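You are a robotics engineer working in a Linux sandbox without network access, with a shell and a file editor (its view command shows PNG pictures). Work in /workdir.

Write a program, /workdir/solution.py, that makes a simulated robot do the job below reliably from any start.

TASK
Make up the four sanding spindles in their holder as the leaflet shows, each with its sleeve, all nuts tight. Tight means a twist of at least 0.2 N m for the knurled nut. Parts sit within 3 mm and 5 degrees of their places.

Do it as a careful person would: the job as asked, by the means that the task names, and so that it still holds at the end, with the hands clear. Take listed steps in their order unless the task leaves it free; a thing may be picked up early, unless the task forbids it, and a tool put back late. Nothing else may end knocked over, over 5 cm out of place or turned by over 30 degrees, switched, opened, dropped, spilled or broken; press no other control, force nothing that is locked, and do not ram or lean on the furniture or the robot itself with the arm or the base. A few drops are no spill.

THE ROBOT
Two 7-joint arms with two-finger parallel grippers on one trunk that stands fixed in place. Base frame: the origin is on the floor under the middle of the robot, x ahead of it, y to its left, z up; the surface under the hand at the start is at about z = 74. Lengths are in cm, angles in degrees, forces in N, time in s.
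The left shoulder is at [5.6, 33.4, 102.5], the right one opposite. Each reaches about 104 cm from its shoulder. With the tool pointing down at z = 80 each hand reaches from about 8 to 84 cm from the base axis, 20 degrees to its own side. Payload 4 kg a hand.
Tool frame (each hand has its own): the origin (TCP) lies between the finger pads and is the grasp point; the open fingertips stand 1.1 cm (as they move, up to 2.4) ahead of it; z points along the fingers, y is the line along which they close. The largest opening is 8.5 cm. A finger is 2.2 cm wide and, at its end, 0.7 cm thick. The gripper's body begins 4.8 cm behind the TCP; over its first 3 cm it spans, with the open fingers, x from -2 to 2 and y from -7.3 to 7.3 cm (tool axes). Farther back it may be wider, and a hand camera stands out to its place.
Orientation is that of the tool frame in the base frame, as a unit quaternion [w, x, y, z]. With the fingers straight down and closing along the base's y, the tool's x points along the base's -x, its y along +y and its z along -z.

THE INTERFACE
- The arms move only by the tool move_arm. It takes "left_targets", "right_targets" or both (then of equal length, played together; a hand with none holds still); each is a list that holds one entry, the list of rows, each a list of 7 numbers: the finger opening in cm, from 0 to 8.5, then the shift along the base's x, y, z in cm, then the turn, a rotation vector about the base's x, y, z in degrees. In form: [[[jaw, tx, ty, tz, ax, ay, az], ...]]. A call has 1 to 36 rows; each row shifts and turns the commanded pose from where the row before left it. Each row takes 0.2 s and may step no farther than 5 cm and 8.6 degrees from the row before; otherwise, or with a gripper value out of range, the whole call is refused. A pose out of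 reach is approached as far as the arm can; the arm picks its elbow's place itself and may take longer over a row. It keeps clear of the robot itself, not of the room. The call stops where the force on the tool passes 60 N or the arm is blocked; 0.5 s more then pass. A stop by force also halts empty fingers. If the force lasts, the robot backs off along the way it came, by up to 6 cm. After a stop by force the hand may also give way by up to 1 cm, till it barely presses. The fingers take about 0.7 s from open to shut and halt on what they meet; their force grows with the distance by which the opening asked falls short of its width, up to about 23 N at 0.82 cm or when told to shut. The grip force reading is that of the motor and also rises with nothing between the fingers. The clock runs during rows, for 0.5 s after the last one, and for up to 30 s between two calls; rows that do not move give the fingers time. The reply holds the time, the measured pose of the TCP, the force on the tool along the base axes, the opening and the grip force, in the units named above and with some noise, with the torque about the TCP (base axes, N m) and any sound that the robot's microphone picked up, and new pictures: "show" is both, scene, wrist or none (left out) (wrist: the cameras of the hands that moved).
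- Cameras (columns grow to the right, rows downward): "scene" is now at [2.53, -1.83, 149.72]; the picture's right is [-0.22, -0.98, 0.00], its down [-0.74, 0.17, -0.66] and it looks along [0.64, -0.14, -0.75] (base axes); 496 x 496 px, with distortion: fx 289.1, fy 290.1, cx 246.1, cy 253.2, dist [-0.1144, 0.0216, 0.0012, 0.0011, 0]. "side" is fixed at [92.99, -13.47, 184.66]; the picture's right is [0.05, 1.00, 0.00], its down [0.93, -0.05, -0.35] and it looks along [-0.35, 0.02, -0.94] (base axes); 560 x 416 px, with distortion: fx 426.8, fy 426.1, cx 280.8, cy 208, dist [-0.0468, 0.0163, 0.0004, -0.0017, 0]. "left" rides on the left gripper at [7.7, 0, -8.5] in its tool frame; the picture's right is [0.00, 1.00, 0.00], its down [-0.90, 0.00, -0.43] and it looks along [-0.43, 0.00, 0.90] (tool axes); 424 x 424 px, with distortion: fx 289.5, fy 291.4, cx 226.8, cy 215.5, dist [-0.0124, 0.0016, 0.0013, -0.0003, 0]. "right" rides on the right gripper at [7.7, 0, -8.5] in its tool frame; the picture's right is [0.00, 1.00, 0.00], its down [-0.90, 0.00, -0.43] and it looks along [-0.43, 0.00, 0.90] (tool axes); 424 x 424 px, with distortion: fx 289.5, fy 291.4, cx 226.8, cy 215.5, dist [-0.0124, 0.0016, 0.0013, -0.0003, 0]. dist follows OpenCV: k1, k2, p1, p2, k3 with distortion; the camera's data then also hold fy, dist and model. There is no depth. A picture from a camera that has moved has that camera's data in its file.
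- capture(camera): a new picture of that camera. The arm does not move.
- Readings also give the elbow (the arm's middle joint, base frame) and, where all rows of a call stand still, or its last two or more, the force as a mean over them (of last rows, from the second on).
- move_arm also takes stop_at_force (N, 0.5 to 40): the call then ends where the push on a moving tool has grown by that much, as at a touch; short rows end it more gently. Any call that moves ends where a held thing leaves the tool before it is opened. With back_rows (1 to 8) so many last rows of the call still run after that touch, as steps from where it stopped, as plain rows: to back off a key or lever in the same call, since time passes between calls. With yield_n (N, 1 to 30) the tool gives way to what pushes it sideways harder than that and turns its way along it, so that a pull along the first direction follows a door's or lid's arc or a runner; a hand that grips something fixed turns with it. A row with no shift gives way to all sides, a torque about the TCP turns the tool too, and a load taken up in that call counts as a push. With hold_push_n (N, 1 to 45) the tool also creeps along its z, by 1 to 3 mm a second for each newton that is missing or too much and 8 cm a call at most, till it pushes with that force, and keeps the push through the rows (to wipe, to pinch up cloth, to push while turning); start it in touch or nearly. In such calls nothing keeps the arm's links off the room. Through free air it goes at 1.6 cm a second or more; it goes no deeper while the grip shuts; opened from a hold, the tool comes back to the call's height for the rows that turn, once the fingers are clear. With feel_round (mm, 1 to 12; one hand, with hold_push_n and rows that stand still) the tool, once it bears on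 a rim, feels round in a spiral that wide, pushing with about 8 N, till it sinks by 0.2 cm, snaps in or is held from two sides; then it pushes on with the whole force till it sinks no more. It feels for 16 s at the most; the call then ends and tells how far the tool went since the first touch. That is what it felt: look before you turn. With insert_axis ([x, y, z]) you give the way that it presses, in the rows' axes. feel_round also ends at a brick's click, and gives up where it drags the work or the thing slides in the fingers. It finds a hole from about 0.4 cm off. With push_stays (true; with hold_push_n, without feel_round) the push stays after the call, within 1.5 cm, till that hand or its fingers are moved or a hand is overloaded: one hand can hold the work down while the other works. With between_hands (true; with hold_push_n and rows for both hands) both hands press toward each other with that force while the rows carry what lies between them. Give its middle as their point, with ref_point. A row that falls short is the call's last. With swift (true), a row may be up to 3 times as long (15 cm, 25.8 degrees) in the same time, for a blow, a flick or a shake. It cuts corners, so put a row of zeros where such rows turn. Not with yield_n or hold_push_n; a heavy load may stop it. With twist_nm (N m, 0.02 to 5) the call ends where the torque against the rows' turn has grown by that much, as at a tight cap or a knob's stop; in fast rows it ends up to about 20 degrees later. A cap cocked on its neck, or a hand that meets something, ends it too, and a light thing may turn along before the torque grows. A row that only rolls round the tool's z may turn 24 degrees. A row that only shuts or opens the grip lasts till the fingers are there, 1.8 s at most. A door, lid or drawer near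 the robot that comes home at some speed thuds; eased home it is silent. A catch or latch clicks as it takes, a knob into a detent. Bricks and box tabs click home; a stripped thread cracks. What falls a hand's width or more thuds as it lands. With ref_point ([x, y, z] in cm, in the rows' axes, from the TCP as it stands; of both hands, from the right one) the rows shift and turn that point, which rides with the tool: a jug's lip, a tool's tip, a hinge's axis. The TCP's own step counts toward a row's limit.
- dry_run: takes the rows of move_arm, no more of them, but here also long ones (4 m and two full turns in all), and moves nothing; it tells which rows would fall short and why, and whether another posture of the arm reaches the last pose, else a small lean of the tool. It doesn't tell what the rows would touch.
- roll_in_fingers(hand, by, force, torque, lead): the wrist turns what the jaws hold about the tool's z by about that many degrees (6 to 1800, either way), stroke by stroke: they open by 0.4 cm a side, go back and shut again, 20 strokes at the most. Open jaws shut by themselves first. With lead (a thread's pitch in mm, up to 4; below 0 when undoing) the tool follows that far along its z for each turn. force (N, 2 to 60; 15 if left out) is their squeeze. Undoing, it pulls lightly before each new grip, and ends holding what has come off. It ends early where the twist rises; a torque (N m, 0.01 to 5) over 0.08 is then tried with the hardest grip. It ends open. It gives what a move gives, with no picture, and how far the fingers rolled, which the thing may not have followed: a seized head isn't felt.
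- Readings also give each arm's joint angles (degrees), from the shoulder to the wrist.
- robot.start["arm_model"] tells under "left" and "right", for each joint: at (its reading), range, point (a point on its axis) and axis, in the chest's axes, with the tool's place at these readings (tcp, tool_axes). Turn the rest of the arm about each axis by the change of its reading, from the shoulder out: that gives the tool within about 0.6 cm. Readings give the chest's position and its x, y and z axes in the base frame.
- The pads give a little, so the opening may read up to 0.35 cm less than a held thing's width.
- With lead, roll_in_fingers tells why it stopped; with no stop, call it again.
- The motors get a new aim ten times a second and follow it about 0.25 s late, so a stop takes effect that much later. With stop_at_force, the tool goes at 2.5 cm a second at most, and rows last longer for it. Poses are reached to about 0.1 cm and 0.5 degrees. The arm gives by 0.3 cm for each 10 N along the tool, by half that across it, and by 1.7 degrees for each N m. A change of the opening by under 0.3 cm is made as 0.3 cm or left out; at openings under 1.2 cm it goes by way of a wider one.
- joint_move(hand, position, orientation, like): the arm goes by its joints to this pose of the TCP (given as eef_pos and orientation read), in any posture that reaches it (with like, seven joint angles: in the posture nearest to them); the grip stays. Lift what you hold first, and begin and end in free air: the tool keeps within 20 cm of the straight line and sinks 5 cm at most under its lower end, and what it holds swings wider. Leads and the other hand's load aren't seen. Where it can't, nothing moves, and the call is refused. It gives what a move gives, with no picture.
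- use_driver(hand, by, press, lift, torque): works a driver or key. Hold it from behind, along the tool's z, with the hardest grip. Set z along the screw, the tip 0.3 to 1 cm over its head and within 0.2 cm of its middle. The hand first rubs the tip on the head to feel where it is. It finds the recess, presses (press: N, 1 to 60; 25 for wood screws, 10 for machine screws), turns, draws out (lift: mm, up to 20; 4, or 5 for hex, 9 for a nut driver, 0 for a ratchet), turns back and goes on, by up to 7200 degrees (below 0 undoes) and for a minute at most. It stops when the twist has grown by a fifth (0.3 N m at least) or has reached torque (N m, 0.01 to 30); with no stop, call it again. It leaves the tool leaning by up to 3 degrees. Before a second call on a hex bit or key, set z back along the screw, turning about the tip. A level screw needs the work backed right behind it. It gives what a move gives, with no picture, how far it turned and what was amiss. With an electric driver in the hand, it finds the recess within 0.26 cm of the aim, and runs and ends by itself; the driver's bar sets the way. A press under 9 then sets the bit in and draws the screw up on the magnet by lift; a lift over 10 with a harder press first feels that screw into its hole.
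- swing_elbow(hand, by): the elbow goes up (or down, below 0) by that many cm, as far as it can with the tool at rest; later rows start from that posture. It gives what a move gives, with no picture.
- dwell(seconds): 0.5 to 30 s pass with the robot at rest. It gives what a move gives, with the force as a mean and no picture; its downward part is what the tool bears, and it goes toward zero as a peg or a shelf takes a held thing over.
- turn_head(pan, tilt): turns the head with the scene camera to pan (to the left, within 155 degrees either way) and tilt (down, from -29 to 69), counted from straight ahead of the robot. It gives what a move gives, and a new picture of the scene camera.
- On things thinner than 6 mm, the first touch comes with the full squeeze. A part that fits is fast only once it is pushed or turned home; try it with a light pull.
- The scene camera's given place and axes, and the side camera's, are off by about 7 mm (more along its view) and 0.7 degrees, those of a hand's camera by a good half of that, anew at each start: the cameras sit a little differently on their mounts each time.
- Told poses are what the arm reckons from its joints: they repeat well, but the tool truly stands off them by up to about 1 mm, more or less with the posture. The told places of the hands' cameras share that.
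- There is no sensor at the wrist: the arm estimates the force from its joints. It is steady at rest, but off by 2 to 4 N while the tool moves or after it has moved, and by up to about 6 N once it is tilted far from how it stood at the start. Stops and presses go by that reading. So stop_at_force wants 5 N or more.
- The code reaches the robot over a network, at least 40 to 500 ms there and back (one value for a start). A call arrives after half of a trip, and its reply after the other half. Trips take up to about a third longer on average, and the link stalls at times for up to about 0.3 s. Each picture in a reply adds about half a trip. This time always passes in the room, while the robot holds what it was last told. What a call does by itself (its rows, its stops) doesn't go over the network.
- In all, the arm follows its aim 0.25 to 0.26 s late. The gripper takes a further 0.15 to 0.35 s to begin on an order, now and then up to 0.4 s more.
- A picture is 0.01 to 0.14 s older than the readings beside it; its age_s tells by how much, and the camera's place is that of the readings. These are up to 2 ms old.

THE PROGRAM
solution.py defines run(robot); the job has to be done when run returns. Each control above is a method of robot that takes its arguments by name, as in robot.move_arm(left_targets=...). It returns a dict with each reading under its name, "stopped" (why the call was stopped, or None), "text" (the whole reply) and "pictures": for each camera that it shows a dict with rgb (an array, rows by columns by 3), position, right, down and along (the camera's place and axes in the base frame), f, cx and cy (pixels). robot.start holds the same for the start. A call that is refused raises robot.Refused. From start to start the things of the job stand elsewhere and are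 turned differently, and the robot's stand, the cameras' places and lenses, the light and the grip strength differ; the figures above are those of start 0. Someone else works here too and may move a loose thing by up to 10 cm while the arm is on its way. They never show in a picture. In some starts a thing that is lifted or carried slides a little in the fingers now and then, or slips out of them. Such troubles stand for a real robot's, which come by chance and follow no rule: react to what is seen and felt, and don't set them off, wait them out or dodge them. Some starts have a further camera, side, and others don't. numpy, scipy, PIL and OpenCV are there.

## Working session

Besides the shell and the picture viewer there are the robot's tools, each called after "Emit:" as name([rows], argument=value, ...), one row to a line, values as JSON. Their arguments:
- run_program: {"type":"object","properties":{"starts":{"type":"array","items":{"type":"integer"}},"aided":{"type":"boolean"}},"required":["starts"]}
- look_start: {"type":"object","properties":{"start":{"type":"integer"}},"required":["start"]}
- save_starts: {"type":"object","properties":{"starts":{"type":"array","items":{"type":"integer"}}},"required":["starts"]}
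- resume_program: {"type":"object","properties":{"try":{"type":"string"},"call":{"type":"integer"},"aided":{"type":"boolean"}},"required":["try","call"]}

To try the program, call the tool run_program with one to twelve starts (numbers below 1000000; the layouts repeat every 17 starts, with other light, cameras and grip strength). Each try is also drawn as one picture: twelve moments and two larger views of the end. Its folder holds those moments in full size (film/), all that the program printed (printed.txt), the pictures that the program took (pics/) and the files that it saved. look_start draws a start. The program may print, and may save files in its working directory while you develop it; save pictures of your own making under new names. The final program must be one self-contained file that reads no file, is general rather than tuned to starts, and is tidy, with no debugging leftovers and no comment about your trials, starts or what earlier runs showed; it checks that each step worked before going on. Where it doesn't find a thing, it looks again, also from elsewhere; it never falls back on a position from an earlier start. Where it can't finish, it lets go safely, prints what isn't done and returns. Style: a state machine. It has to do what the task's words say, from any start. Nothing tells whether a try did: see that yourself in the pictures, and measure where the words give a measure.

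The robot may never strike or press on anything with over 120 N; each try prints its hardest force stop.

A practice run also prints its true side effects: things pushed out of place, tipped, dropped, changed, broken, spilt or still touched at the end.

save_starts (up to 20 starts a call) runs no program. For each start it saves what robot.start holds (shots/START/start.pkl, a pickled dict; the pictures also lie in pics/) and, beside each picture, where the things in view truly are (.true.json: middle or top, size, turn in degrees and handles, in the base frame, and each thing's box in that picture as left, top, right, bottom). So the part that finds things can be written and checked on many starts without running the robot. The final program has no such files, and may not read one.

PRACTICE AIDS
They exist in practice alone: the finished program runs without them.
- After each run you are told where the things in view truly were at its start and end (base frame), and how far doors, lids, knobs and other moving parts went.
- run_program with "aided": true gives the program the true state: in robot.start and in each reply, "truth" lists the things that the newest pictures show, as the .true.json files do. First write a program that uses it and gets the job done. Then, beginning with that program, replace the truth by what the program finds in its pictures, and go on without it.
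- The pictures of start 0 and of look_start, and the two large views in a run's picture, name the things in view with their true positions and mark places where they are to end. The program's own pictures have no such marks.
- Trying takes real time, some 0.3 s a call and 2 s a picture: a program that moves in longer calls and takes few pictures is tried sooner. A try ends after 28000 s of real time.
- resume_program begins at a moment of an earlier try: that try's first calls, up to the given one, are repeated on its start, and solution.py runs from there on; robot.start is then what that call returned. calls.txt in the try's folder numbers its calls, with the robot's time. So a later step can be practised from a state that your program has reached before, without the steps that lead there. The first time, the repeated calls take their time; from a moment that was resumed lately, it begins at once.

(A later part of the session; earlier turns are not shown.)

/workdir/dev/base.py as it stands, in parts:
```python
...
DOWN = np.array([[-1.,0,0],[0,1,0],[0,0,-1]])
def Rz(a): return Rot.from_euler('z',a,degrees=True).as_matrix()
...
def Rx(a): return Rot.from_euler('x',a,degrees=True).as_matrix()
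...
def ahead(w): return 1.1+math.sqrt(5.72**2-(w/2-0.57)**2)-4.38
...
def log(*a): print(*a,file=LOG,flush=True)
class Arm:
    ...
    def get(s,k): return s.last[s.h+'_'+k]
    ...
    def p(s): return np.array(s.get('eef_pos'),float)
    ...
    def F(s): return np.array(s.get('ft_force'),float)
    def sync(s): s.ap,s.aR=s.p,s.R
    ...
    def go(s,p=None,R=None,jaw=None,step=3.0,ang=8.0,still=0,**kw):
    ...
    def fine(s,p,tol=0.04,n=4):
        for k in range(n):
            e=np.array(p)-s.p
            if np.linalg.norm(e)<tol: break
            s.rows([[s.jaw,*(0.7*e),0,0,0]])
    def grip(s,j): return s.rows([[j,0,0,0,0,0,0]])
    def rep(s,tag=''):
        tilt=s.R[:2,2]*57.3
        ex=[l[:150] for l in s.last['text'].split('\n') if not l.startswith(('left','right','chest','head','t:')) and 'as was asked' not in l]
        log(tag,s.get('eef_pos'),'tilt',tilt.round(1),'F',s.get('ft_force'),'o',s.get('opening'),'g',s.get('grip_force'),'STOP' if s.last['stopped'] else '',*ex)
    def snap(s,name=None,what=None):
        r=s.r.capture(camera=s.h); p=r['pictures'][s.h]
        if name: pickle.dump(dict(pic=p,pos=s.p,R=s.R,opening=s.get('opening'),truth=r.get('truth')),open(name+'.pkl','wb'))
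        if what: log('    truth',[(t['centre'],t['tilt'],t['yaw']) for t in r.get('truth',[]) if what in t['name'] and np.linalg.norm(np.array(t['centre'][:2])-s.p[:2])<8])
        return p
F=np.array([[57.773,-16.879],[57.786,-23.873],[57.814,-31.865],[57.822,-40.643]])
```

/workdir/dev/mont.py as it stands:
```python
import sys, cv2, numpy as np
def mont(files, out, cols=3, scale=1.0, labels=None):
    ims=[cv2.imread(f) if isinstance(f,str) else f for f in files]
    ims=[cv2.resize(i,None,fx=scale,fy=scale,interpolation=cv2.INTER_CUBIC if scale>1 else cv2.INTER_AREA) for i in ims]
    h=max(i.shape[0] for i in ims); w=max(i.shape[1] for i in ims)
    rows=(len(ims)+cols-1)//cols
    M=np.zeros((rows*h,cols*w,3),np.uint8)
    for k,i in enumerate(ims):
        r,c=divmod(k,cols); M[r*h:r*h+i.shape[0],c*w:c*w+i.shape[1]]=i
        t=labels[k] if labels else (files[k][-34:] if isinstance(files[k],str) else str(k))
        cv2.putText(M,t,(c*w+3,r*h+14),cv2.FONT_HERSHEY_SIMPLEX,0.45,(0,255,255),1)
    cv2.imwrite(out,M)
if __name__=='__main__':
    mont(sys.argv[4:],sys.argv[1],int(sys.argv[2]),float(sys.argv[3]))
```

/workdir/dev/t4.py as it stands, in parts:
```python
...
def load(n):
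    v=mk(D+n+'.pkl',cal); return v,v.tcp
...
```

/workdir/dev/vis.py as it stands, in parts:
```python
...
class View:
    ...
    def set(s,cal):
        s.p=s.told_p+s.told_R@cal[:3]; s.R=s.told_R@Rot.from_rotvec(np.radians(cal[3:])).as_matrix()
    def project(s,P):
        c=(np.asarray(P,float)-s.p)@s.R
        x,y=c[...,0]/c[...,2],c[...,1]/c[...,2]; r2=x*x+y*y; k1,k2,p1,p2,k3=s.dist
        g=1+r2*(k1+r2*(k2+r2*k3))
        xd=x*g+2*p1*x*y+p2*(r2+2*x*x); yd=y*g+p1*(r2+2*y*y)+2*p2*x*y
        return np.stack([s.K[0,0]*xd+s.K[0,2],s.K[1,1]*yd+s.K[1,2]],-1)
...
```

```bash
cd /workdir; grep -v -E '^(right_|left_|chest|head|right joints|grip 6.5)' runs/005*/log.txt | cut -c1-260
```

```text
grip 0 [42.32, -23.6, 78.4] tilt [-0.1  0. ] F [0.0, 0.1, -1.2] o 4.75 g 33.6 
up [42.26, -23.58, 94.06] tilt [0.  0.1] F [0.4, -0.1, -2.9] o 4.75 g 33.2 
    truth [([42.2, -23.6, 92.1], 0, 60.0)]
    truth [([57.8, -40.6, 86.7], 0, -31.0)]
bottom 82.40 [57.78, -40.64, 86.8] tilt [ 0.  -0.2] F [0.5, -0.2, -1.4] o 4.75 g 33.4 
bottom 82.20 [57.81, -40.65, 86.6] tilt [ 0.  -0.2] F [0.2, -0.2, -1.5] o 4.75 g 32.8 
bottom 82.20 [57.81, -40.65, 86.6] tilt [ 0.1 -0.2] F [-0.1, -0.2, -1.5] o 4.75 g 32.8 
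bottom 82.03 [57.77, -40.65, 86.43] tilt [ 0.  -0.2] F [0.3, -0.4, -1.1] o 4.75 g 33.2 
bottom 82.00 [57.77, -40.65, 86.4] tilt [ 0.  -0.2] F [0.2, -0.4, -1.1] o 4.75 g 32.5 
bottom 81.94 [57.8, -40.68, 86.34] tilt [ 0.1 -0.2] F [0.6, -1.0, 0.9] o 4.75 g 32.8 
bottom 81.94 [57.8, -40.69, 86.34] tilt [ 0.1 -0.2] F [-0.1, -0.9, 2.3] o 4.75 g 33.4 
bottom 81.87 [57.83, -40.72, 86.27] tilt [-0.  -0.3] F [-0.6, -1.5, 3.5] o 4.75 g 33.8 
bottom 81.87 [57.83, -40.72, 86.27] tilt [ 0.1 -0.4] F [-1.9, -2.0, 6.3] o 4.75 g 32.8 
bottom 81.87 [57.81, -40.72, 86.27] tilt [ 0.2 -0.4] F [-0.6, -1.4, 7.4] o 4.75 g 33.2 
bottom 81.22 [57.79, -40.72, 85.62] tilt [-0.  -0.2] F [0.1, -1.7, -0.8] o 4.75 g 33.2 
bottom 81.22 [57.78, -40.72, 85.62] tilt [ 0.2 -0.3] F [2.2, -1.9, -2.7] o 4.75 g 33.0 
feel [57.84, -40.81, 81.52] tilt [-0.8  1. ] F [-2.1, -0.4, 6.8] o 4.92 g 33.8  the right tool went since the first touch: [0.04, -0.04, -0.07]

the right tool went since the first touch: [0.04, -0.04, -0.07]
  [1, 0] 0.07 [-0.01  0.01] [ 0.3 -0.1 -2.4]
  [1, 0] 0.14 [ 0.01 -0.01] [-2.2  0.6 -1. ]
  [1, 0] 0.21 [ 0.01 -0.01] [-2.8  0.8 -1.1]
  [1, 0] 0.28 [ 0.02 -0.01] [-5.2  0.5 -1.9]
  [1, 0] 0.35 [ 0.02 -0.01] [-7.   1.1 -1.4]
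  [1, 0] -0.07 [-0.03 -0.02] [ 1.7  0.1 -1.6]
  [1, 0] -0.14 [-0.03 -0.02] [ 2.   0.4 -2.1]
  [1, 0] -0.21 [-0.05 -0.02] [ 3.2  0.6 -3.2]
  [1, 0] -0.28 [-0.05 -0.02] [ 3.1  0.5 -3. ]
  [1, 0] -0.35 [-0.06 -0.02] [ 5.7  1.4 -4.3]
  [0, 1] 0.07 [-0.02 -0.02] [ 1.1  0.4 -1.7]
  [0, 1] 0.14 [-0.02  0.  ] [ 1.2 -1.3 -2. ]
  [0, 1] 0.21 [-0.02  0.01] [ 1.4 -1.5 -1.6]
  [0, 1] 0.28 [-0.01  0.02] [ 0.8 -2.4 -1.4]
  [0, 1] 0.35 [-0.02  0.02] [ 1.3 -4.  -1.5]
  [0, 1] -0.07 [-0.01 -0.03] [ 0.8  1.3 -1.6]
  [0, 1] -0.14 [-0.01 -0.03] [ 0.9  1.9 -1.9]
  [0, 1] -0.21 [-0.01 -0.03] [ 0.5  4.3 -3.1]
  [0, 1] -0.28 [-0.01 -0.03] [ 0.4  4.4 -3.1]
  [0, 1] -0.35 [-0.01 -0.03] [ 0.4  5.4 -1.5]
home 77.12 [57.83, -40.86, 81.52] tilt [-1.1  1.2] F [-1.3, 0.5, -0.4] o 4.92 g 33.5 STOP
    truth [([57.8, -40.8, 79.7], 0, -31.0)]
grip 5.6 [50.75, -41.67, 78.24] tilt [-0.1 -0.1] F [-0.2, -0.7, -0.6] o 5.64 g 0.1 
grip 5.45 [50.75, -41.67, 78.24] tilt [-0.1 -0.1] F [-0.1, -0.7, -0.7] o 5.44 g 0.1 
grip 5.3 [50.75, -41.67, 78.24] tilt [-0.1 -0.1] F [-0.2, -0.7, -0.8] o 5.4 g 1.3 
grip 5.1 [50.75, -41.66, 78.24] tilt [-0.1 -0.1] F [-0.1, -0.8, -0.6] o 5.33 g 7.2 
grip 0 [50.76, -41.64, 78.34] tilt [-0.1 -0.1] F [0.0, -0.6, -0.3] o 4.92 g 29.3  heard: crack
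grip 5.35 [50.73, -41.65, 78.24] tilt [-0.1 -0.1] F [0.0, -0.5, -0.4] o 5.33 g 0.0 
up [50.75, -41.6, 94.03] tilt [0. 0.] F [-0.3, 0.2, -0.4] o 5.33 g 0.2 
    truth [([50.8, -41.7, 76.5], 0, 9.0)]
    truth [([50.8, -41.7, 76.5], 0, 9.0)]
bottom 82.34 [57.82, -40.67, 86.65] tilt [ 0.2 -0.3] F [0.2, -0.6, 0.3] o 5.33 g 0.1 
bottom 82.22 [57.81, -40.68, 86.53] tilt [ 0.2 -0.2] F [-0.5, -0.5, 0.5] o 5.33 g 0.0 
bottom 82.11 [57.8, -40.67, 86.42] tilt [ 0.2 -0.2] F [-0.2, 0.1, -0.1] o 5.33 g 0.0 
bottom 82.01 [57.79, -40.66, 86.32] tilt [ 0.2 -0.2] F [0.2, 0.5, 0.0] o 5.33 g 0.0 
bottom 81.89 [57.79, -40.68, 86.2] tilt [ 0.2 -0.3] F [0.1, -0.1, 0.2] o 5.33 g 0.1 
bottom 81.82 [57.79, -40.67, 86.13] tilt [ 0.2 -0.2] F [-0.2, -0.4, -0.3] o 5.33 g 0.1 
bottom 81.80 [57.78, -40.67, 86.11] tilt [ 0.2 -0.2] F [-0.1, -0.4, 0.1] o 5.33 g 0.1 
bottom 81.69 [57.82, -40.67, 86.0] tilt [ 0.2 -0.3] F [-0.5, -0.6, 0.1] o 5.33 g 0.0 
bottom 81.56 [57.82, -40.67, 85.87] tilt [ 0.1 -0.2] F [-0.3, -0.2, -0.4] o 5.33 g 0.0 
bottom 81.46 [57.78, -40.67, 85.77] tilt [ 0.1 -0.2] F [-0.1, -0.7, -0.9] o 5.33 g 0.0 
bottom 81.36 [57.79, -40.67, 85.67] tilt [ 0.1 -0.2] F [0.3, -0.9, 0.1] o 5.33 g 0.1 
bottom 81.25 [57.79, -40.69, 85.56] tilt [ 0.1 -0.2] F [0.5, -1.2, 0.4] o 5.33 g 0.0 
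    truth [([50.8, -41.7, 76.5], 0, 9.0)]
feel [57.64, -40.49, 79.1] tilt [ 0.6 -0.5] F [-0.3, -1.2, 8.9] o 5.4 g 2.2  the right tool went since the first touch: [-0.24, 0.19, -0.07]
 5.4
the right tool went since the first touch: [-0.24, 0.19, -0.07]
    truth [([50.8, -41.7, 76.5], 0, 9.0)]
  [1, 0] 0.07 [-0.03  0.16] [ 0.  -0.8 -0.8]
  [1, 0] 0.14 [0.07 0.09] [-0.4 -0.4 -0.8]
  [1, 0] 0.21 [0.05 0.1 ] [-0.6 -0.4 -0.9]
  [1, 0] 0.28 [0.14 0.06] [-0.8 -0.6 -0.8]
  [1, 0] 0.35 [0.28 0.13] [-0.3 -1.  -0.7]
  [1, 0] -0.07 [-0.07  0.09] [ 2.  -1.2 -1.2]
  [1, 0] -0.14 [-0.1   0.09] [ 4.6 -1.  -2.8]
  [1, 0] -0.21 [-0.1   0.09] [ 4.6 -1.  -2.8]
  [1, 0] -0.28 [-0.15  0.08] [ 6.5 -1.4 -4.6]
  [0, 1] 0.07 [-0.05  0.18] [ 1.6 -1.4 -1. ]
  [0, 1] 0.14 [-0.05  0.19] [ 1.6 -1.4 -1. ]
  [0, 1] 0.21 [-0.08  0.25] [ 1.7 -2.3 -1. ]
  [0, 1] 0.28 [-0.08  0.28] [ 1.7 -2.2 -1. ]
  [0, 1] 0.35 [-0.07  0.39] [ 1.6 -2.5 -1.1]
  [0, 1] -0.07 [-0.07  0.07] [ 1.5  1.  -1.2]
  [0, 1] -0.14 [-0.09 -0.01] [ 1.4  1.2 -0.8]
  [0, 1] -0.21 [-0.07 -0.11] [ 1.3  0.5 -1.3]
  [0, 1] -0.28 [-0.1  -0.21] [ 1.4  0.4 -1.7]
  [0, 1] -0.35 [-0.1  -0.29] [ 1.8  0.8 -2.1]
home 76.35 [57.55, -40.41, 80.66] tilt [ 0.2 -0.2] F [-0.8, -0.8, -0.6] o 5.33 g 0.1 
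    truth [([50.8, -41.7, 76.5], 0, 9.0), ([57.8, -40.8, 79.7], 0, -35.0)]
```

```bash
cd /workdir; cat > dev/e5.py <<'EOF'
def run(robot):
    L=Arm(robot,'left'); L.go([35,30,105])
    a=Arm(robot,'right')
    def pick(p,w,ztip,R,name,g,extra=2):
        a.go([*p,94],R,jaw=min(8.5,w+extra))
        z=ztip+ahead(w)
        a.go([*p,z],R,step=1.5); a.fine([*p,z])
        a.grip(g); a.rep(f'grip {g}'); a.snap(f'{name}_grip')
        a.go([*p,88],R); a.rep('up'); a.snap(name+'_up',name)
        return z
    R=Rz(-90)@DOWN
    T=np.array([57.8,-40.75])
    def put(name,z,z0,zs,zh,w):
        a.go([*T,94],R); a.go([*T,z+zs-z0+1.7]); a.fine([*T,z+zs-z0+1.7]); a.snap(name+'_over',name)
        a.go([*T,z+zs-z0+.3],step=.3)
        for k in range(5):
            a.go(a.ap-[0,0,.2]); a.rep(f'bottom {a.p[2]-z+z0:.2f}')
            if a.F[2]>8: break
        a.go([*a.ap[:2],z+zh-z0-.4],step=.3,stop_at_force=6); a.rep(f'home {a.p[2]-z+z0:.2f}')
        a.grip(w+1.2); a.go([*T,90]); a.snap(name+'_done','large')
    z=pick([42.3,-23.6],5.0,76.3,DOWN,'large rubber drum',4.65); put('large rubber drum',z,74,82,77.2,5)
    z=pick([50.8,-41.6],5.4,76.3,DOWN,'large sanding sleeve',5.1); put('large sanding sleeve',z,74,82.2,77.2,5.4)
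    # washer by way of the table
    z=pick([59.8,13.7],4.9,76.05,Rz(10)@DOWN,'large washer',0)
    a.go([45,-12,88]); a.go([45,-12,z-1.6]); a.go([45,-12,z-2.6],step=.1,stop_at_force=5); a.rep(f'set down tip {a.p[2]-ahead(4.9):.2f}')
    zt=a.p[2]
    a.grip(5.9); a.go([45,-12,84]); a.snap('wtable','large washer')
    a.go([45,-12,zt+.4],step=1.5); a.go([45,-12,zt+.05],step=.2); a.fine([45,-12,zt+.05]); a.rep('down'); a.grip(0); a.rep('grip'); z=a.p[2]
    a.go([45,-12,88]); a.rep('up'); a.snap('wtable_up','large washer')
    put('large washer',z,74,83.6,82.2,4.9)
    z=pick([43.5,-2.6],2.7,74.4,DOWN,'knurled nut',0)
    R=Rz(-20)@DOWN
    a.go([*T,94],R); a.go([*T,z+10.3]); a.fine([*T,z+10.3]); a.snap('nut_over','nut')
    for k in range(12):
        a.go(a.ap-[0,0,.12]); a.rep(f'bottom {a.p[2]-z+74:.2f}')
        if a.F[2]>4: break
    a.snap('nut_on','nut')
    for k in range(7):
        a.last=robot.roll_in_fingers(hand='right',by=360 if k<2 else 720,torque=0.3,lead=1.25); a.rep(f'roll t {a.last["t"]}'); a.snap(f'nut{k}','nut'); log(a.get('joint angles'),a.get('moment'))
        if a.last['stopped']: break
    a.sync(); a.jaw=a.get('opening'); a.grip(5); a.go([*T,94]); a.snap('nut_done','nut')
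    # the hand's shape
    a.go([45,-14,100],Rz(-100)@DOWN); a.go([45,-14,100],DOWN,jaw=8.5)
    RL=Rx(-65)@Rz(90)@DOWN
    L.go([42,18,104],Rz(90)@DOWN); L.go([45,14,104],RL); L.rep('L')
    for i,(yaw,j) in enumerate([(0,8.5),(-90,8.5),(-90,4.0),(-180,4.0)]):
        a.go([45,-14,100],Rz(yaw)@DOWN,jaw=j,still=3); L.last=a.last; L.snap(f'hand{i}'); log(i,a.p,a.get('orientation'))
EOF
cat dev/base.py dev/e5.py > solution.py
```

```text
(no output)
```

Emit:
run_program(starts=[9], aided=true)

```text
start 9: the program ran to its end; ended at 330 s after 143 calls; force stops 0; side effects: none; picture: runs/006_start9/film.png
truly, at the start (base frame, cm): thin sanding sleeve middle [76.2, 0.6, 76.5], turned 128.0 degrees; small sanding sleeve middle [36.9, -67.8, 76.5], turned 74.0 degrees; small rubber drum middle [67.1, -48.3, 76.5], turned 144.0 degrees; small washer middle [57.4, 7.9, 76.3], turned -112.0 degrees; medium sanding sleeve middle [75.4, -63.5, 76.5], turned 162.0 degrees; medium rubber drum middle [51.9, -57.9, 76.5], turned -42.0 degrees; medium washer middle [55.3, 2.5, 76.3], turned -112.0 degrees; large sanding sleeve middle [50.8, -41.6, 76.5], turned 9.0 degrees; large rubber drum middle [42.3, -23.6, 76.5], turned 60.0 degrees; large washer middle [59.8, 13.7, 76.3], turned -112.0 degrees; knurled nut middle [72.0, 13.7, 74.7], turned 110.0 degrees; knurled nut middle [43.5, -2.6, 74.7], turned -115.0 degrees; knurled nut middle [65.9, -17.8, 74.7], turned 4.0 degrees; knurled nut middle [39.0, 11.8, 74.7], turned 111.0 degrees; washer stand middle [56.6, 5.8, 75.4], turned -112.0 degrees; leaflet middle [84.7, -27.5, 87.3], turned -90.0 degrees
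truly, at the end (base frame, cm): thin sanding sleeve middle [76.2, 0.6, 76.5], turned 128.0 degrees; small sanding sleeve middle [36.9, -67.8, 76.5], turned 74.0 degrees; small rubber drum middle [67.1, -48.3, 76.5], turned 144.0 degrees; small washer middle [57.4, 7.8, 76.3], turned -112.0 degrees; medium sanding sleeve middle [75.4, -63.5, 76.5], turned 162.0 degrees; medium rubber drum middle [51.9, -57.9, 76.5], turned -42.0 degrees; medium washer middle [55.3, 2.4, 76.3], turned -112.0 degrees; large sanding sleeve middle [57.8, -40.7, 79.7], turned -80.0 degrees; large rubber drum middle [57.8, -40.8, 79.7], turned -31.0 degrees; large washer middle [44.9, -12.7, 74.1], turned -112.0 degrees; knurled nut middle [72.0, 13.7, 74.7], turned 110.0 degrees; knurled nut middle [57.8, -40.8, 83.2], turned -117.0 degrees; knurled nut middle [65.9, -17.8, 74.7], turned 4.0 degrees; knurled nut middle [39.0, 11.8, 74.7], turned 111.0 degrees; washer stand middle [56.6, 5.7, 75.4], turned -112.0 degrees; leaflet middle [84.7, -27.5, 87.3], turned -90.0 degrees
```

```bash
cd /workdir; grep -v -E '^(right_|left_|chest|head|right joints|grip 6.5)' runs/006*/log.txt | cut -c1-330
```

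```text
grip 4.65 [42.32, -23.6, 78.38] tilt [-0.1  0.1] F [-0.2, 0.4, -0.7] o 4.88 g 8.0 
up [42.29, -23.64, 88.0] tilt [0.  0.1] F [0.2, 0.0, -2.6] o 4.88 g 7.5 
    truth [([42.2, -23.7, 86.1], 0, 60.0)]
    truth [([57.8, -40.6, 86.3], 0, -30.0)]
bottom 82.12 [57.81, -40.78, 86.52] tilt [ 0.  -0.2] F [-0.2, -0.4, -0.4] o 4.88 g 7.4 
bottom 81.86 [57.78, -40.77, 86.26] tilt [-0.1 -0.1] F [0.3, -0.8, -1.3] o 4.88 g 7.6 
bottom 81.68 [57.82, -40.77, 86.08] tilt [ 0.  -0.2] F [1.0, -0.7, -0.9] o 4.88 g 7.5 
bottom 81.50 [57.82, -40.77, 85.9] tilt [-0.1 -0.1] F [0.7, -0.4, -0.4] o 4.88 g 7.1 
bottom 81.31 [57.82, -40.76, 85.71] tilt [ 0.  -0.2] F [0.3, -0.3, -0.6] o 4.88 g 7.6 
home 77.17 [57.78, -40.81, 81.57] tilt [ 0.  -0.2] F [-0.2, 0.5, 0.2] o 4.88 g 7.3 STOP
    truth [([50.8, -41.6, 76.5], 0, 9.0), ([57.8, -40.8, 79.7], 0, -30.0)]
grip 5.1 [50.81, -41.58, 78.35] tilt [-0.1  0.1] F [0.2, 0.6, 0.8] o 5.35 g 6.3 
up [50.78, -41.54, 88.03] tilt [-0.1  0.1] F [0.2, 0.9, -0.8] o 5.35 g 6.1 
    truth [([50.8, -41.6, 86.1], 0, 9.0)]
    truth [([57.9, -40.7, 86.4], 0, -81.0)]
bottom 82.27 [57.78, -40.73, 86.6] tilt [0.  0.2] F [0.0, 0.4, 0.1] o 5.35 g 6.3 
bottom 82.13 [57.8, -40.72, 86.46] tilt [0.  0.2] F [0.2, 0.2, 0.1] o 5.35 g 5.8 
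bottom 81.88 [57.8, -40.73, 86.21] tilt [-0.1  0.2] F [-0.4, 0.3, 0.8] o 5.35 g 5.2 
bottom 81.67 [57.8, -40.72, 86.0] tilt [-0.1  0.2] F [-0.4, -0.2, 0.9] o 5.35 g 5.5 
bottom 81.52 [57.82, -40.71, 85.85] tilt [0.  0.2] F [0.1, 0.1, 0.8] o 5.35 g 5.6 
home 77.15 [57.86, -40.72, 81.48] tilt [0.  0.2] F [-2.7, -0.1, 4.6] o 5.35 g 5.7 
    truth [([57.8, -40.7, 79.7], 0, -80.0), ([57.8, -40.8, 79.7], 0, -31.0)]
grip 0 [59.83, 13.72, 78.2] tilt [0.1 0.1] F [-0.4, 0.1, -0.2] o 4.88 g 33.9 
up [59.7, 12.0, 87.8] tilt [-0.   0.1] F [-0.5, 0.6, -1.5] o 4.88 g 34.1 
    truth [([59.7, 12.0, 85.9], 1, -112.0)]
set down tip 73.98 [44.97, -13.62, 76.1] tilt [0.1 0.1] F [0.1, -0.7, 0.1] o 4.88 g 33.6 STOP
    truth [([44.9, -13.7, 74.1], 0, -112.0)]
down [44.99, -12.0, 76.16] tilt [0.1 0. ] F [-0.2, -0.3, 2.2] o 5.96 g 0.3 
grip [45.12, -12.08, 76.66] tilt [0.5 0.1] F [1.6, -2.8, 12.2] o 0.0 g 24.1 
up [44.97, -12.09, 82.1] tilt [0.3 0.2] F [-0.2, 0.1, -1.3] o 0.0 g 26.8 STOP stopped in row 3 (right hand): the held thing left the tool; the commanded pose is now the measured one
    truth [([44.9, -12.7, 74.1], 0, -112.0)]
    truth []
bottom 83.76 [57.81, -40.75, 86.42] tilt [ 0.1 -0.1] F [0.6, 0.5, -0.7] o 0.0 g 27.5 
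bottom 83.54 [57.81, -40.74, 86.2] tilt [ 0.1 -0.1] F [0.5, 0.5, -0.2] o 0.0 g 27.1 
bottom 83.32 [57.83, -40.74, 85.98] tilt [ 0.1 -0.1] F [0.8, -0.1, 0.1] o 0.0 g 27.2 
bottom 83.32 [57.84, -40.74, 85.98] tilt [ 0.1 -0.1] F [0.3, 0.0, 2.3] o 0.0 g 27.4 
bottom 83.31 [57.84, -40.74, 85.97] tilt [ 0.1 -0.1] F [-0.7, -0.2, 6.1] o 0.0 g 26.9 
home 83.32 [57.82, -40.73, 85.98] tilt [0. 0.] F [-0.2, 0.3, 0.8] o 0.0 g 27.5 STOP
    truth [([57.8, -40.7, 79.7], 0, -80.0), ([57.8, -40.8, 79.7], 0, -31.0)]
grip 0 [43.53, -2.62, 76.85] tilt [0. 0.] F [-0.3, -1.2, -0.3] o 2.68 g 33.2 
up [43.54, -2.64, 88.13] tilt [0.  0.1] F [-0.5, -0.8, -2.1] o 2.68 g 34.1 
    truth [([43.6, -2.7, 86.0], 0, -115.0)]
    truth [([57.7, -40.9, 85.1], 1, -117.0)]
bottom 84.23 [57.75, -40.81, 87.02] tilt [ 0.1 -0.1] F [0.2, -0.9, -0.5] o 2.68 g 33.3 
bottom 84.12 [57.79, -40.79, 86.91] tilt [ 0.1 -0.1] F [0.3, -0.5, -0.7] o 2.68 g 34.1 
bottom 83.97 [57.79, -40.8, 86.76] tilt [ 0.1 -0.1] F [0.1, -0.3, -0.8] o 2.68 g 33.6 
bottom 83.86 [57.79, -40.8, 86.65] tilt [ 0.2 -0.2] F [0.3, -0.5, -0.5] o 2.68 g 34.0 
bottom 83.74 [57.83, -40.83, 86.53] tilt [ 0.1 -0.1] F [-0.1, 0.2, -0.7] o 2.68 g 33.3 
bottom 83.64 [57.79, -40.8, 86.43] tilt [ 0.1 -0.1] F [0.1, 0.1, -0.9] o 2.68 g 33.6 
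bottom 83.54 [57.8, -40.78, 86.33] tilt [ 0.2 -0.2] F [0.1, 0.4, -0.1] o 2.68 g 33.6 
bottom 83.37 [57.85, -40.75, 86.16] tilt [ 0.1 -0.1] F [0.1, 1.0, -1.4] o 2.68 g 34.0 
bottom 83.32 [57.85, -40.72, 86.11] tilt [0.2 0.1] F [1.6, 2.3, -0.6] o 2.68 g 33.6 
bottom 83.32 [57.85, -40.72, 86.11] tilt [0.2 0.1] F [1.2, 2.4, 1.1] o 2.68 g 33.9 
bottom 83.32 [57.85, -40.72, 86.11] tilt [0.2 0.1] F [-0.1, 2.3, 4.5] o 2.68 g 34.0 
    truth [([57.8, -40.8, 84.0], 0, -118.0)]
roll t 157.2 [57.78, -40.69, 85.91] tilt [-0.4 -0.1] F [-0.3, -1.0, 0.0] o 4.04 g 0.0  fingers rolled: 360.0 strokes: 3
    truth [([57.8, -40.8, 83.9], 0, -119.0)]
[-7.0, 39.5, 2.5, 85.6, -1.8, 55.3, -9.8] [0.27, 0.0, 0.01]
roll t 180.4 [57.85, -40.76, 85.76] tilt [0.1 0.5] F [-0.5, 0.4, -0.9] o 4.04 g 0.0  fingers rolled: 360.0 strokes: 3
    truth [([57.8, -40.8, 83.7], 0, -121.0)]
[18.5, 46.8, 49.0, 87.0, -38.1, 64.0, -161.3] [0.13, 0.12, -0.01]
roll t 239.1 [57.79, -40.74, 85.57] tilt [ 0.6 -0.5] F [0.0, -0.1, -0.9] o 4.04 g 0.1  fingers rolled: 720.0 strokes: 5
    truth [([57.8, -40.8, 83.5], 0, -124.0)]
[19.7, 46.9, 50.0, 88.1, -38.7, 62.7, -160.8] [0.18, 0.05, -0.07]
roll t 305.7 [57.81, -40.73, 85.41] tilt [ 0.7 -0.6] F [0.4, 0.0, -1.2] o 3.92 g 0.0 STOP fingers rolled: 683.0 strokes: 6 stopped: the twist at the wrist rose to the torque asked for
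    truth [([57.8, -40.8, 83.2], 0, -117.0)]
[11.8, 42.4, 34.3, 88.1, -26.5, 57.0, -104.2] [0.18, 0.23, -0.09]
    truth [([57.8, -40.8, 83.2], 0, -117.0)]
L [44.14, 14.91, 104.15] tilt [ -0.2 -43.1] F [-1.3, 2.1, 1.3] o 8.52 g 0.0 STOP the left upper arm leant on something, up to 22 N stops so far: 1 stopped in row 9 (left hand): the arm was blocked (upper arm on something outside); the commanded pose is now the measured one
0 [ 49.6  -23.8   97.79] [0.004, -0.447, 0.895, 0.001]
1 [ 49.62 -23.85  97.87] [0.004, 0.316, 0.949, -0.001]
2 [ 49.63 -23.85  97.83] [0.004, 0.316, 0.949, -0.001]
3 [ 49.59 -23.89  97.78] [0.006, 0.398, 0.917, -0.004]
```

```bash
cd /workdir/runs/006_start9; ls film; python3 - <<'EOF'
import sys,pickle,cv2,numpy as np,glob
sys.path.insert(0,'/workdir/dev')
from mont import mont
N=['hand0','hand1','hand2','nut_on','nut3','wtable']
ims=[pickle.load(open(f'{n}.pkl','rb'))['pic']['rgb'][:,:,::-1] for n in N]
mont(ims,'/workdir/dev/m.png',3,1,N)
a=cv2.imread('film.png'); print(a.shape); cv2.imwrite('/workdir/dev/m2.png',cv2.resize(a,None,fx=.75,fy=.75,interpolation=cv2.INTER_AREA))
EOF
```

```text
00_0s.png
01_13s.png
02_32s.png
03_44s.png
04_62s.png
05_74s.png
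06_92s.png
07_105s.png
08_124s.png
09_157s.png
10_306s.png
11_330s.png
(1000, 1280, 3)
```

View /workdir/dev/m.png

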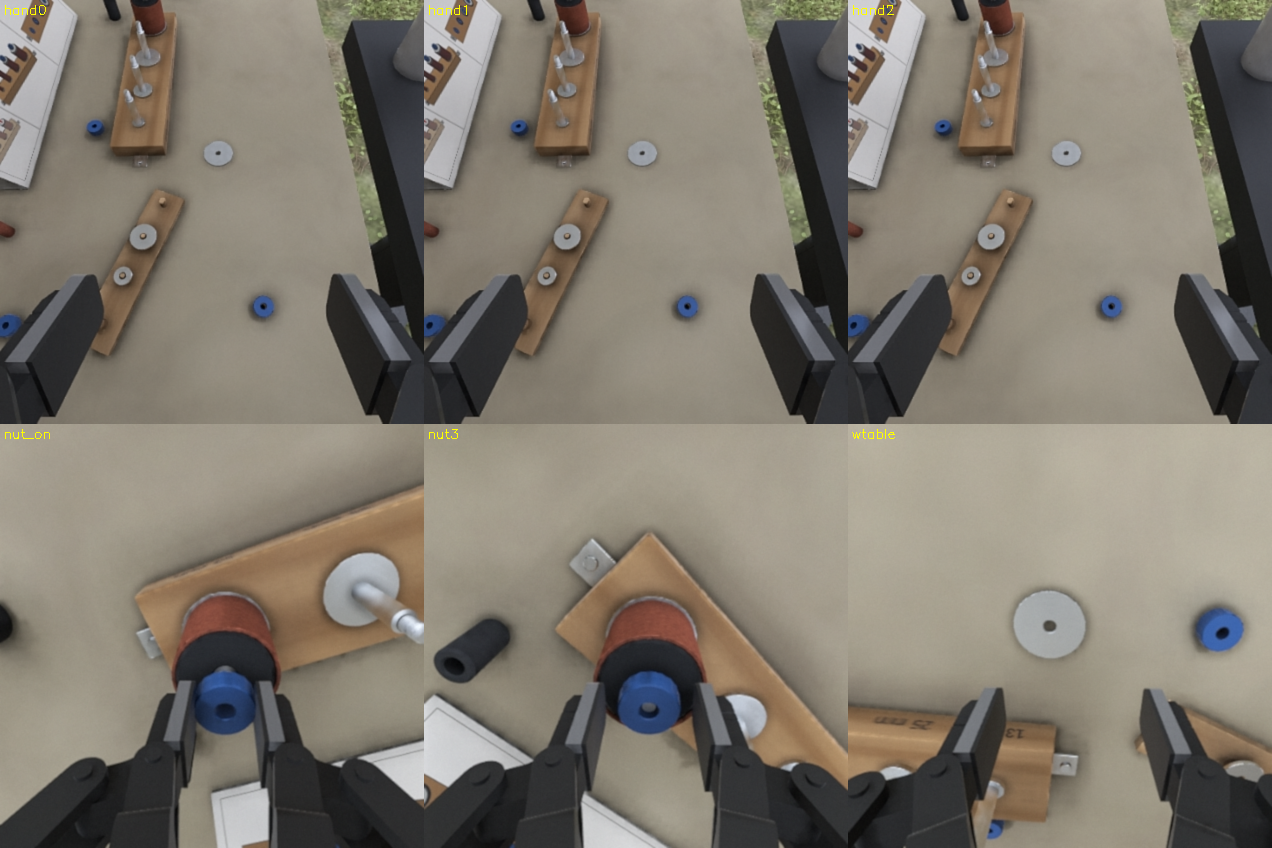

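View /workdir/dev/m2.png

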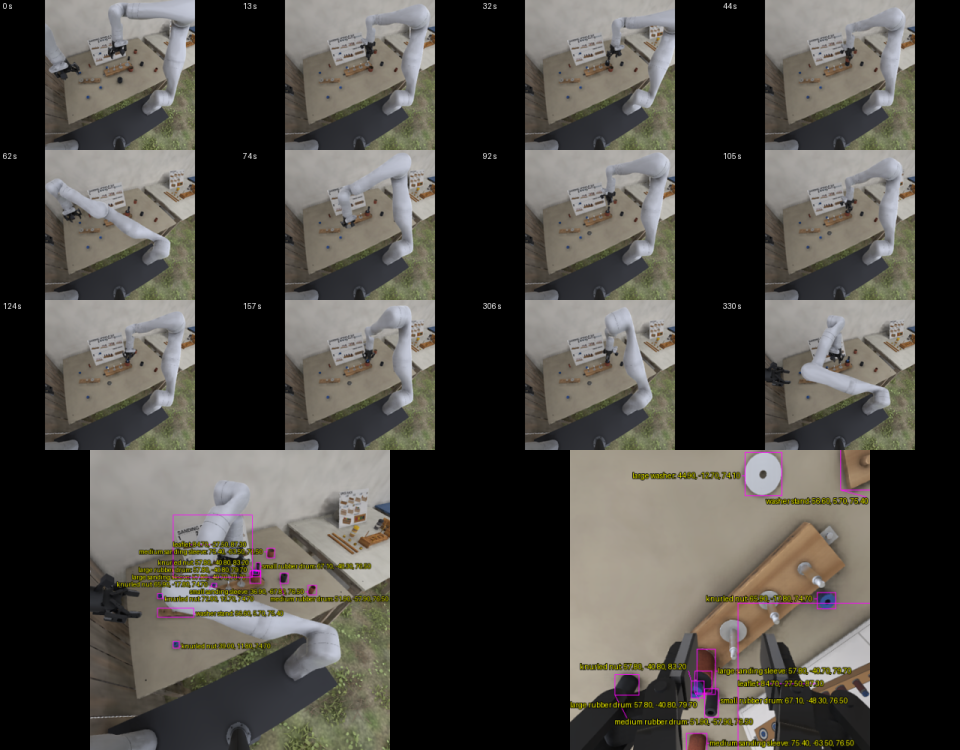

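```bash
cd /workdir/dev; cat > t6.py <<'EOF'
from vis import *
from mont import mont
ims=[]
X,Y=np.meshgrid(np.arange(115,15,-.45),np.arange(70,-110,-.45),indexing='ij')
for s in range(17):
    st=pickle.load(open(f'../shots/{s}/start.pkl','rb')); v=View(st['pictures']['side'])
    P=np.dstack([X,Y,0*X+74]); uv=v.project(P).astype(np.float32)
    im=cv2.remap(st['pictures']['side']['rgb'],uv[...,0],uv[...,1],cv2.INTER_LINEAR)[...,::-1].copy()
    v2=View(st['pictures']['scene']); uv=v2.project(P).astype(np.float32); im2=cv2.remap(st['pictures']['scene']['rgb'],uv[...,0],uv[...,1],cv2.INTER_LINEAR)[...,::-1]
    m=im.sum(2)==0; im[m]=im2[m]
    pt=lambda x,y:(int((70-y)/.45),int((115-x)/.45))
    for y in (33.4,-33.4): cv2.circle(im,pt(5.6,y),int(71/.45),(0,255,0),1)
    for y in (50,40): cv2.line(im,pt(115,y),pt(15,y),(255,255,0),1)
    ims.append(im)
mont(ims,'m.png',4,1)
EOF
python3 t6.py
```

```text
(no output)
```

View /workdir/dev/m.png

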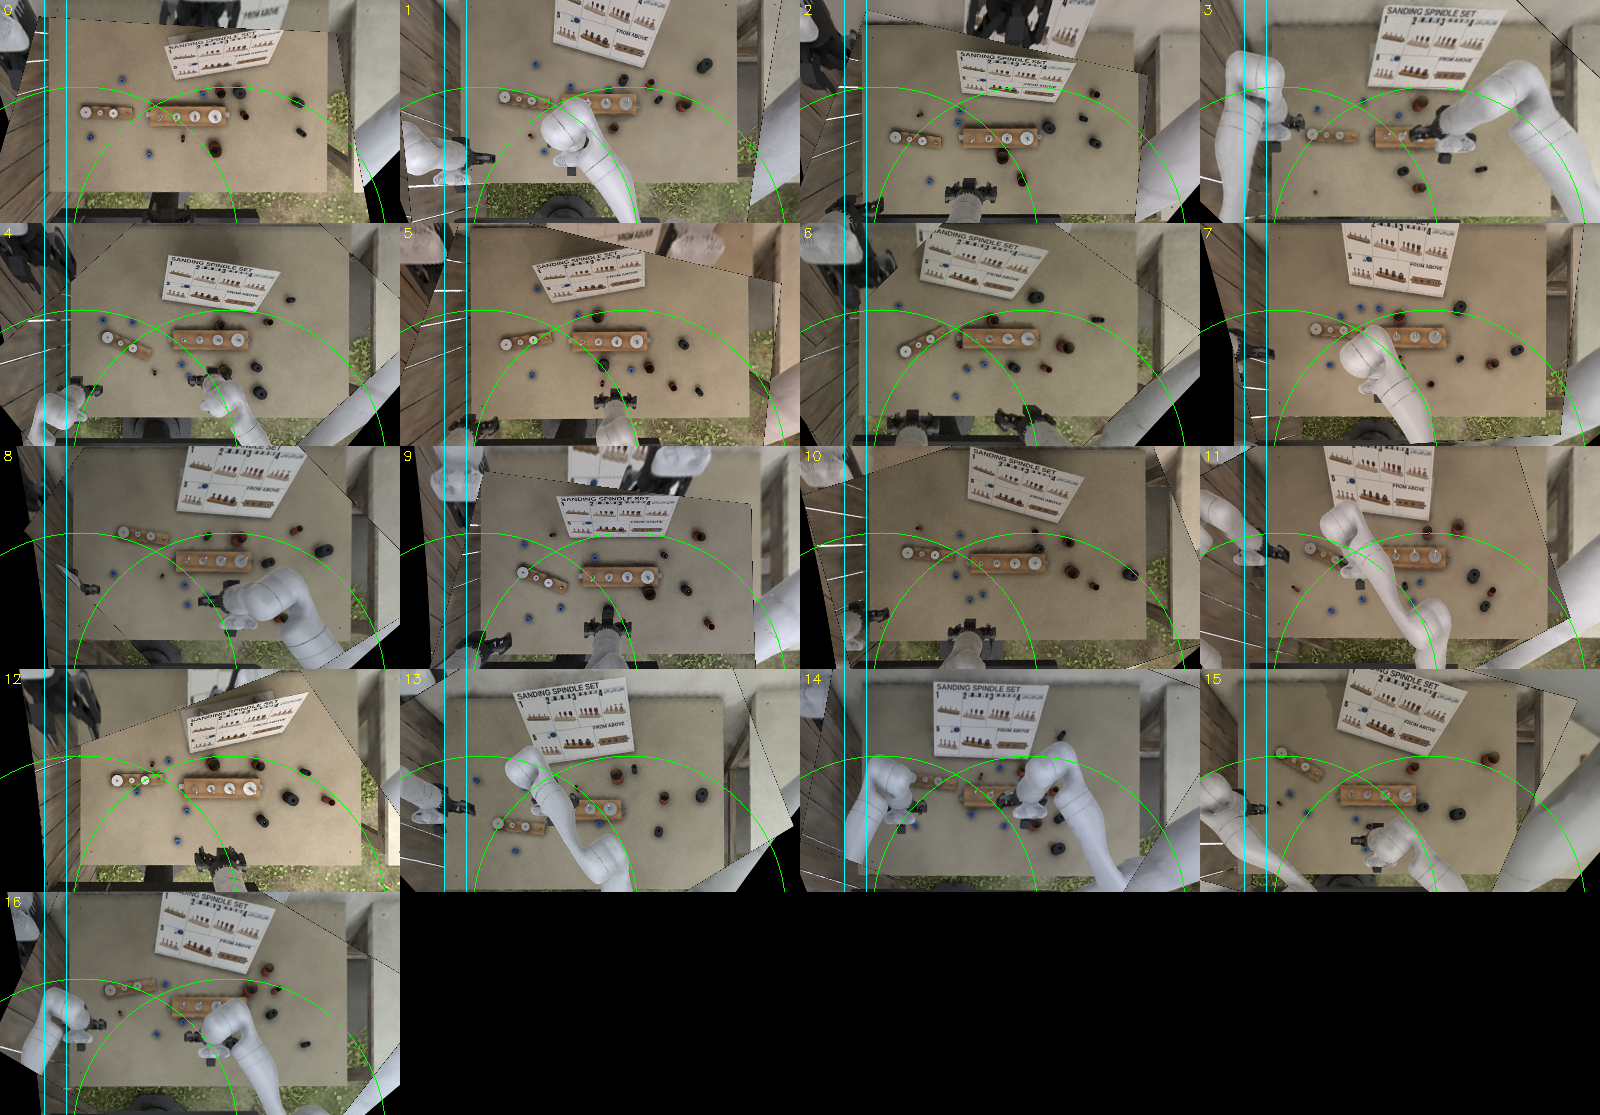

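```bash
cd /workdir/dev; cat >> vis.py <<'EOF'
import math
M=Rot.from_euler('xyz',[-25.5,0,90],degrees=True).as_matrix()
def ahead(w): return 1.1+math.sqrt(5.72**2-(w/2-0.57)**2)-4.38
def mk(f,cal=None):
    d=pickle.load(open(f,'rb')); v=View(d['pic']); v.tcp=d['pos']; v.tR=v.told_R@M.T; v.told_p=d['pos']+v.tR@[7.7,0,-8.5]; v.set(np.zeros(6) if cal is None else cal); v.name=f.split('/')[-1][:-4]; v.d=d; return v
def zoom(v,pts,box,S=5,gain=.6):
    im=cv2.resize(np.clip(255*(v.rgb[...,::-1]/255)**gain,0,255).astype(np.uint8),None,fx=S,fy=S,interpolation=cv2.INTER_CUBIC)
    for p in pts: cv2.circle(im,tuple(np.int32((p+.5)*S-.5)),1,(0,255,0),-1)
    return im[box[1]*S:box[3]*S,box[0]*S:box[2]*S]
EOF
cat > t7.py <<'EOF'
from vis import *
from mont import mont
cal,F,rad=pickle.load(open('cal9b.pkl','rb'))
ims=[]
for f,w,box in [('../runs/003_start9/c06.pkl',8.52,(30,262,424,412)),('../runs/006_start9/wtable.pkl',5.92,(30,250,424,400))]:
    v=mk(f,cal); P=[]; z=ahead(w); t=np.linspace(0,1,12)[:,None]
    for s in (1,-1):
        C=np.array([[1.1,s*(w/2+.7),z-3.75],[1.1,s*(w/2+.7),z],[1.1,s*w/2,z],[-1.1,s*w/2,z],[-1.1,s*w/2,z-3.75],[1.1,s*w/2,z-3.75],[1.1,s*w/2,z]])
        for a,b in zip(C[:-1],C[1:]): P+=list(a+t*(b-a))
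    ims.append(zoom(v,v.project(v.tcp+np.array(P)@v.tR.T),box,4))
mont(ims,'m.png',1,1)
EOF
python3 t7.py
```

```text
(no output)
```

View /workdir/dev/m.png

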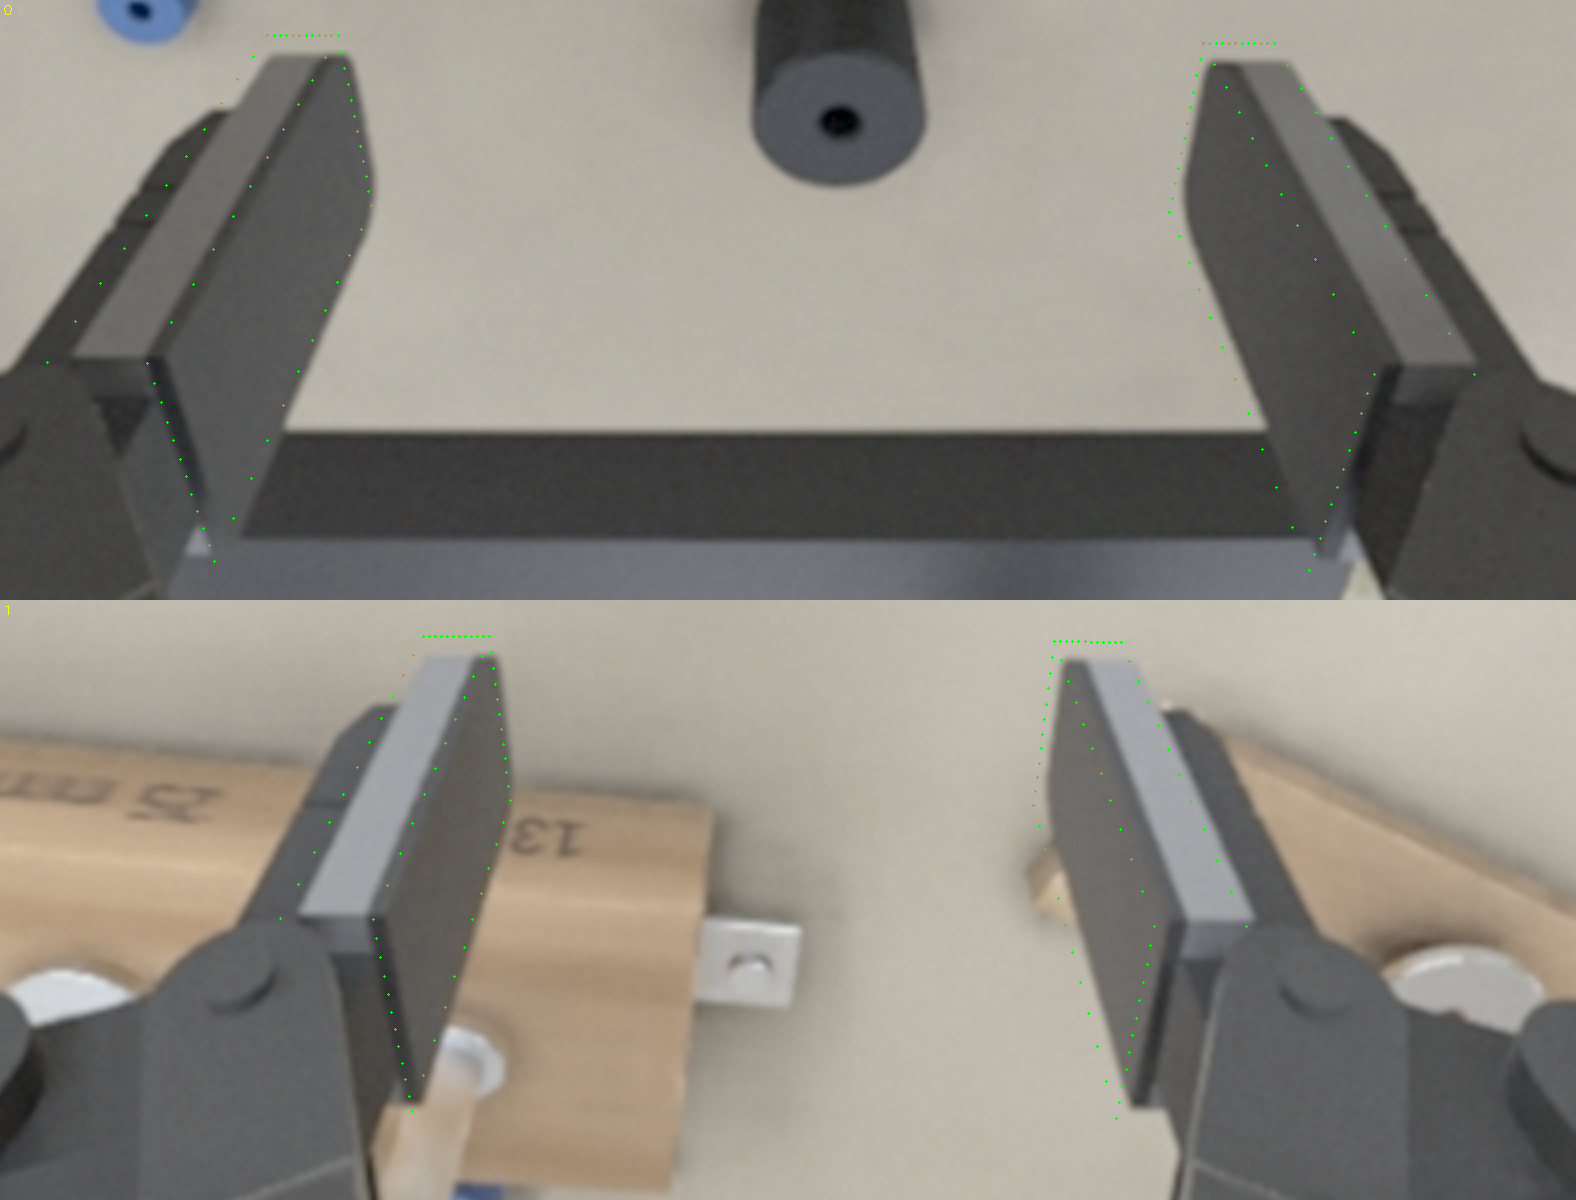

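```bash
cd /workdir/dev; cat > t8.py <<'EOF'
from vis import *
import json
from mont import mont
np.set_printoptions(suppress=True,precision=2,linewidth=200)
def feats(v):
    X,Y=np.meshgrid(np.arange(35,75,1.),np.arange(-70,30,1.)); uv=v.project(np.c_[X.ravel(),Y.ravel(),0*X.ravel()+74]); uv=uv[(uv.min(1)>0)&(uv[:,0]<423)&(uv[:,1]<250)].astype(int)
    s=cv2.GaussianBlur(v.rgb,(0,0),0.8)+4
    T=np.median(s[uv[:,1],uv[:,0]],0); n=np.log(s/T)
    return np.dstack([n[...,0]-n[...,1],n[...,2]-n[...,1],n.mean(2)]),T
S={}
ims=[]
for s in range(17):
    st=pickle.load(open(f'../shots/{s}/start.pkl','rb'))
    for h in ['right','left']:
        v=View(st['pictures'][h]); f,T=feats(v)
        if h=='right': print(s,T.round(0),end='; ')
        if h=='right' and s in (2,3,5,8,12,16): ims.append(np.uint8(np.clip(128+np.dstack([f[...,1]*400,f[...,2]*90,f[...,0]*250]),0,255)))
        H=np.histogram2d(f[...,0].ravel(),f[...,1].ravel(),bins=[240,240],range=[[-.7,1.0],[-.6,.8]])[0]
        S['all']=S.get('all',0)+H
        S['l']=S.get('l',0)+np.histogram2d(f[...,2].ravel(),f[...,1].ravel(),bins=[240,240],range=[[-2.2,.8],[-.6,.8]])[0]
for k in S:
    im=cv2.applyColorMap(np.uint8(np.clip(np.log1p(S[k])*22,0,255)),cv2.COLORMAP_JET); im=cv2.resize(im,(424,424))
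    lo,hi=(-.7,1.0) if k=='all' else (-2.2,.8)
    for t in np.arange(-2,1.01,.2 if k=='all' else .4):
        y=int((t-lo)/(hi-lo)*424); cv2.line(im,(0,y),(424,y),(90,90,90)); cv2.putText(im,f'{t:.1f}',(0,y),0,.35,(255,255,255))
    for t in np.arange(-.4,.8,.2):
        x=int((t+.6)/1.4*424); cv2.line(im,(x,0),(x,424),(90,90,90)); cv2.putText(im,f'{t:.1f}',(x,420),0,.35,(255,255,255))
    ims.append(im)
mont(ims,'m.png',4,1)
EOF
python3 t8.py
```

```text
0 [157. 145. 127.]; 1 [154. 147. 129.]; 2 [137. 127. 111.]; 3 [148. 138. 114.]; 4 [139. 130. 115.]; 5 [151. 131. 106.]; 6 [143. 130. 110.]; 7 [149. 141. 123.]; 8 [137. 126. 110.]; 9 [149. 141. 127.]; 10 [154. 146. 126.]; 11 [152. 140. 120.]; 12 [159. 149. 126.]; 13 [163. 144. 119.]; 14 [139. 133. 123.]; 15 [139. 126. 102.]; 16 [130. 123. 109.]; 
```

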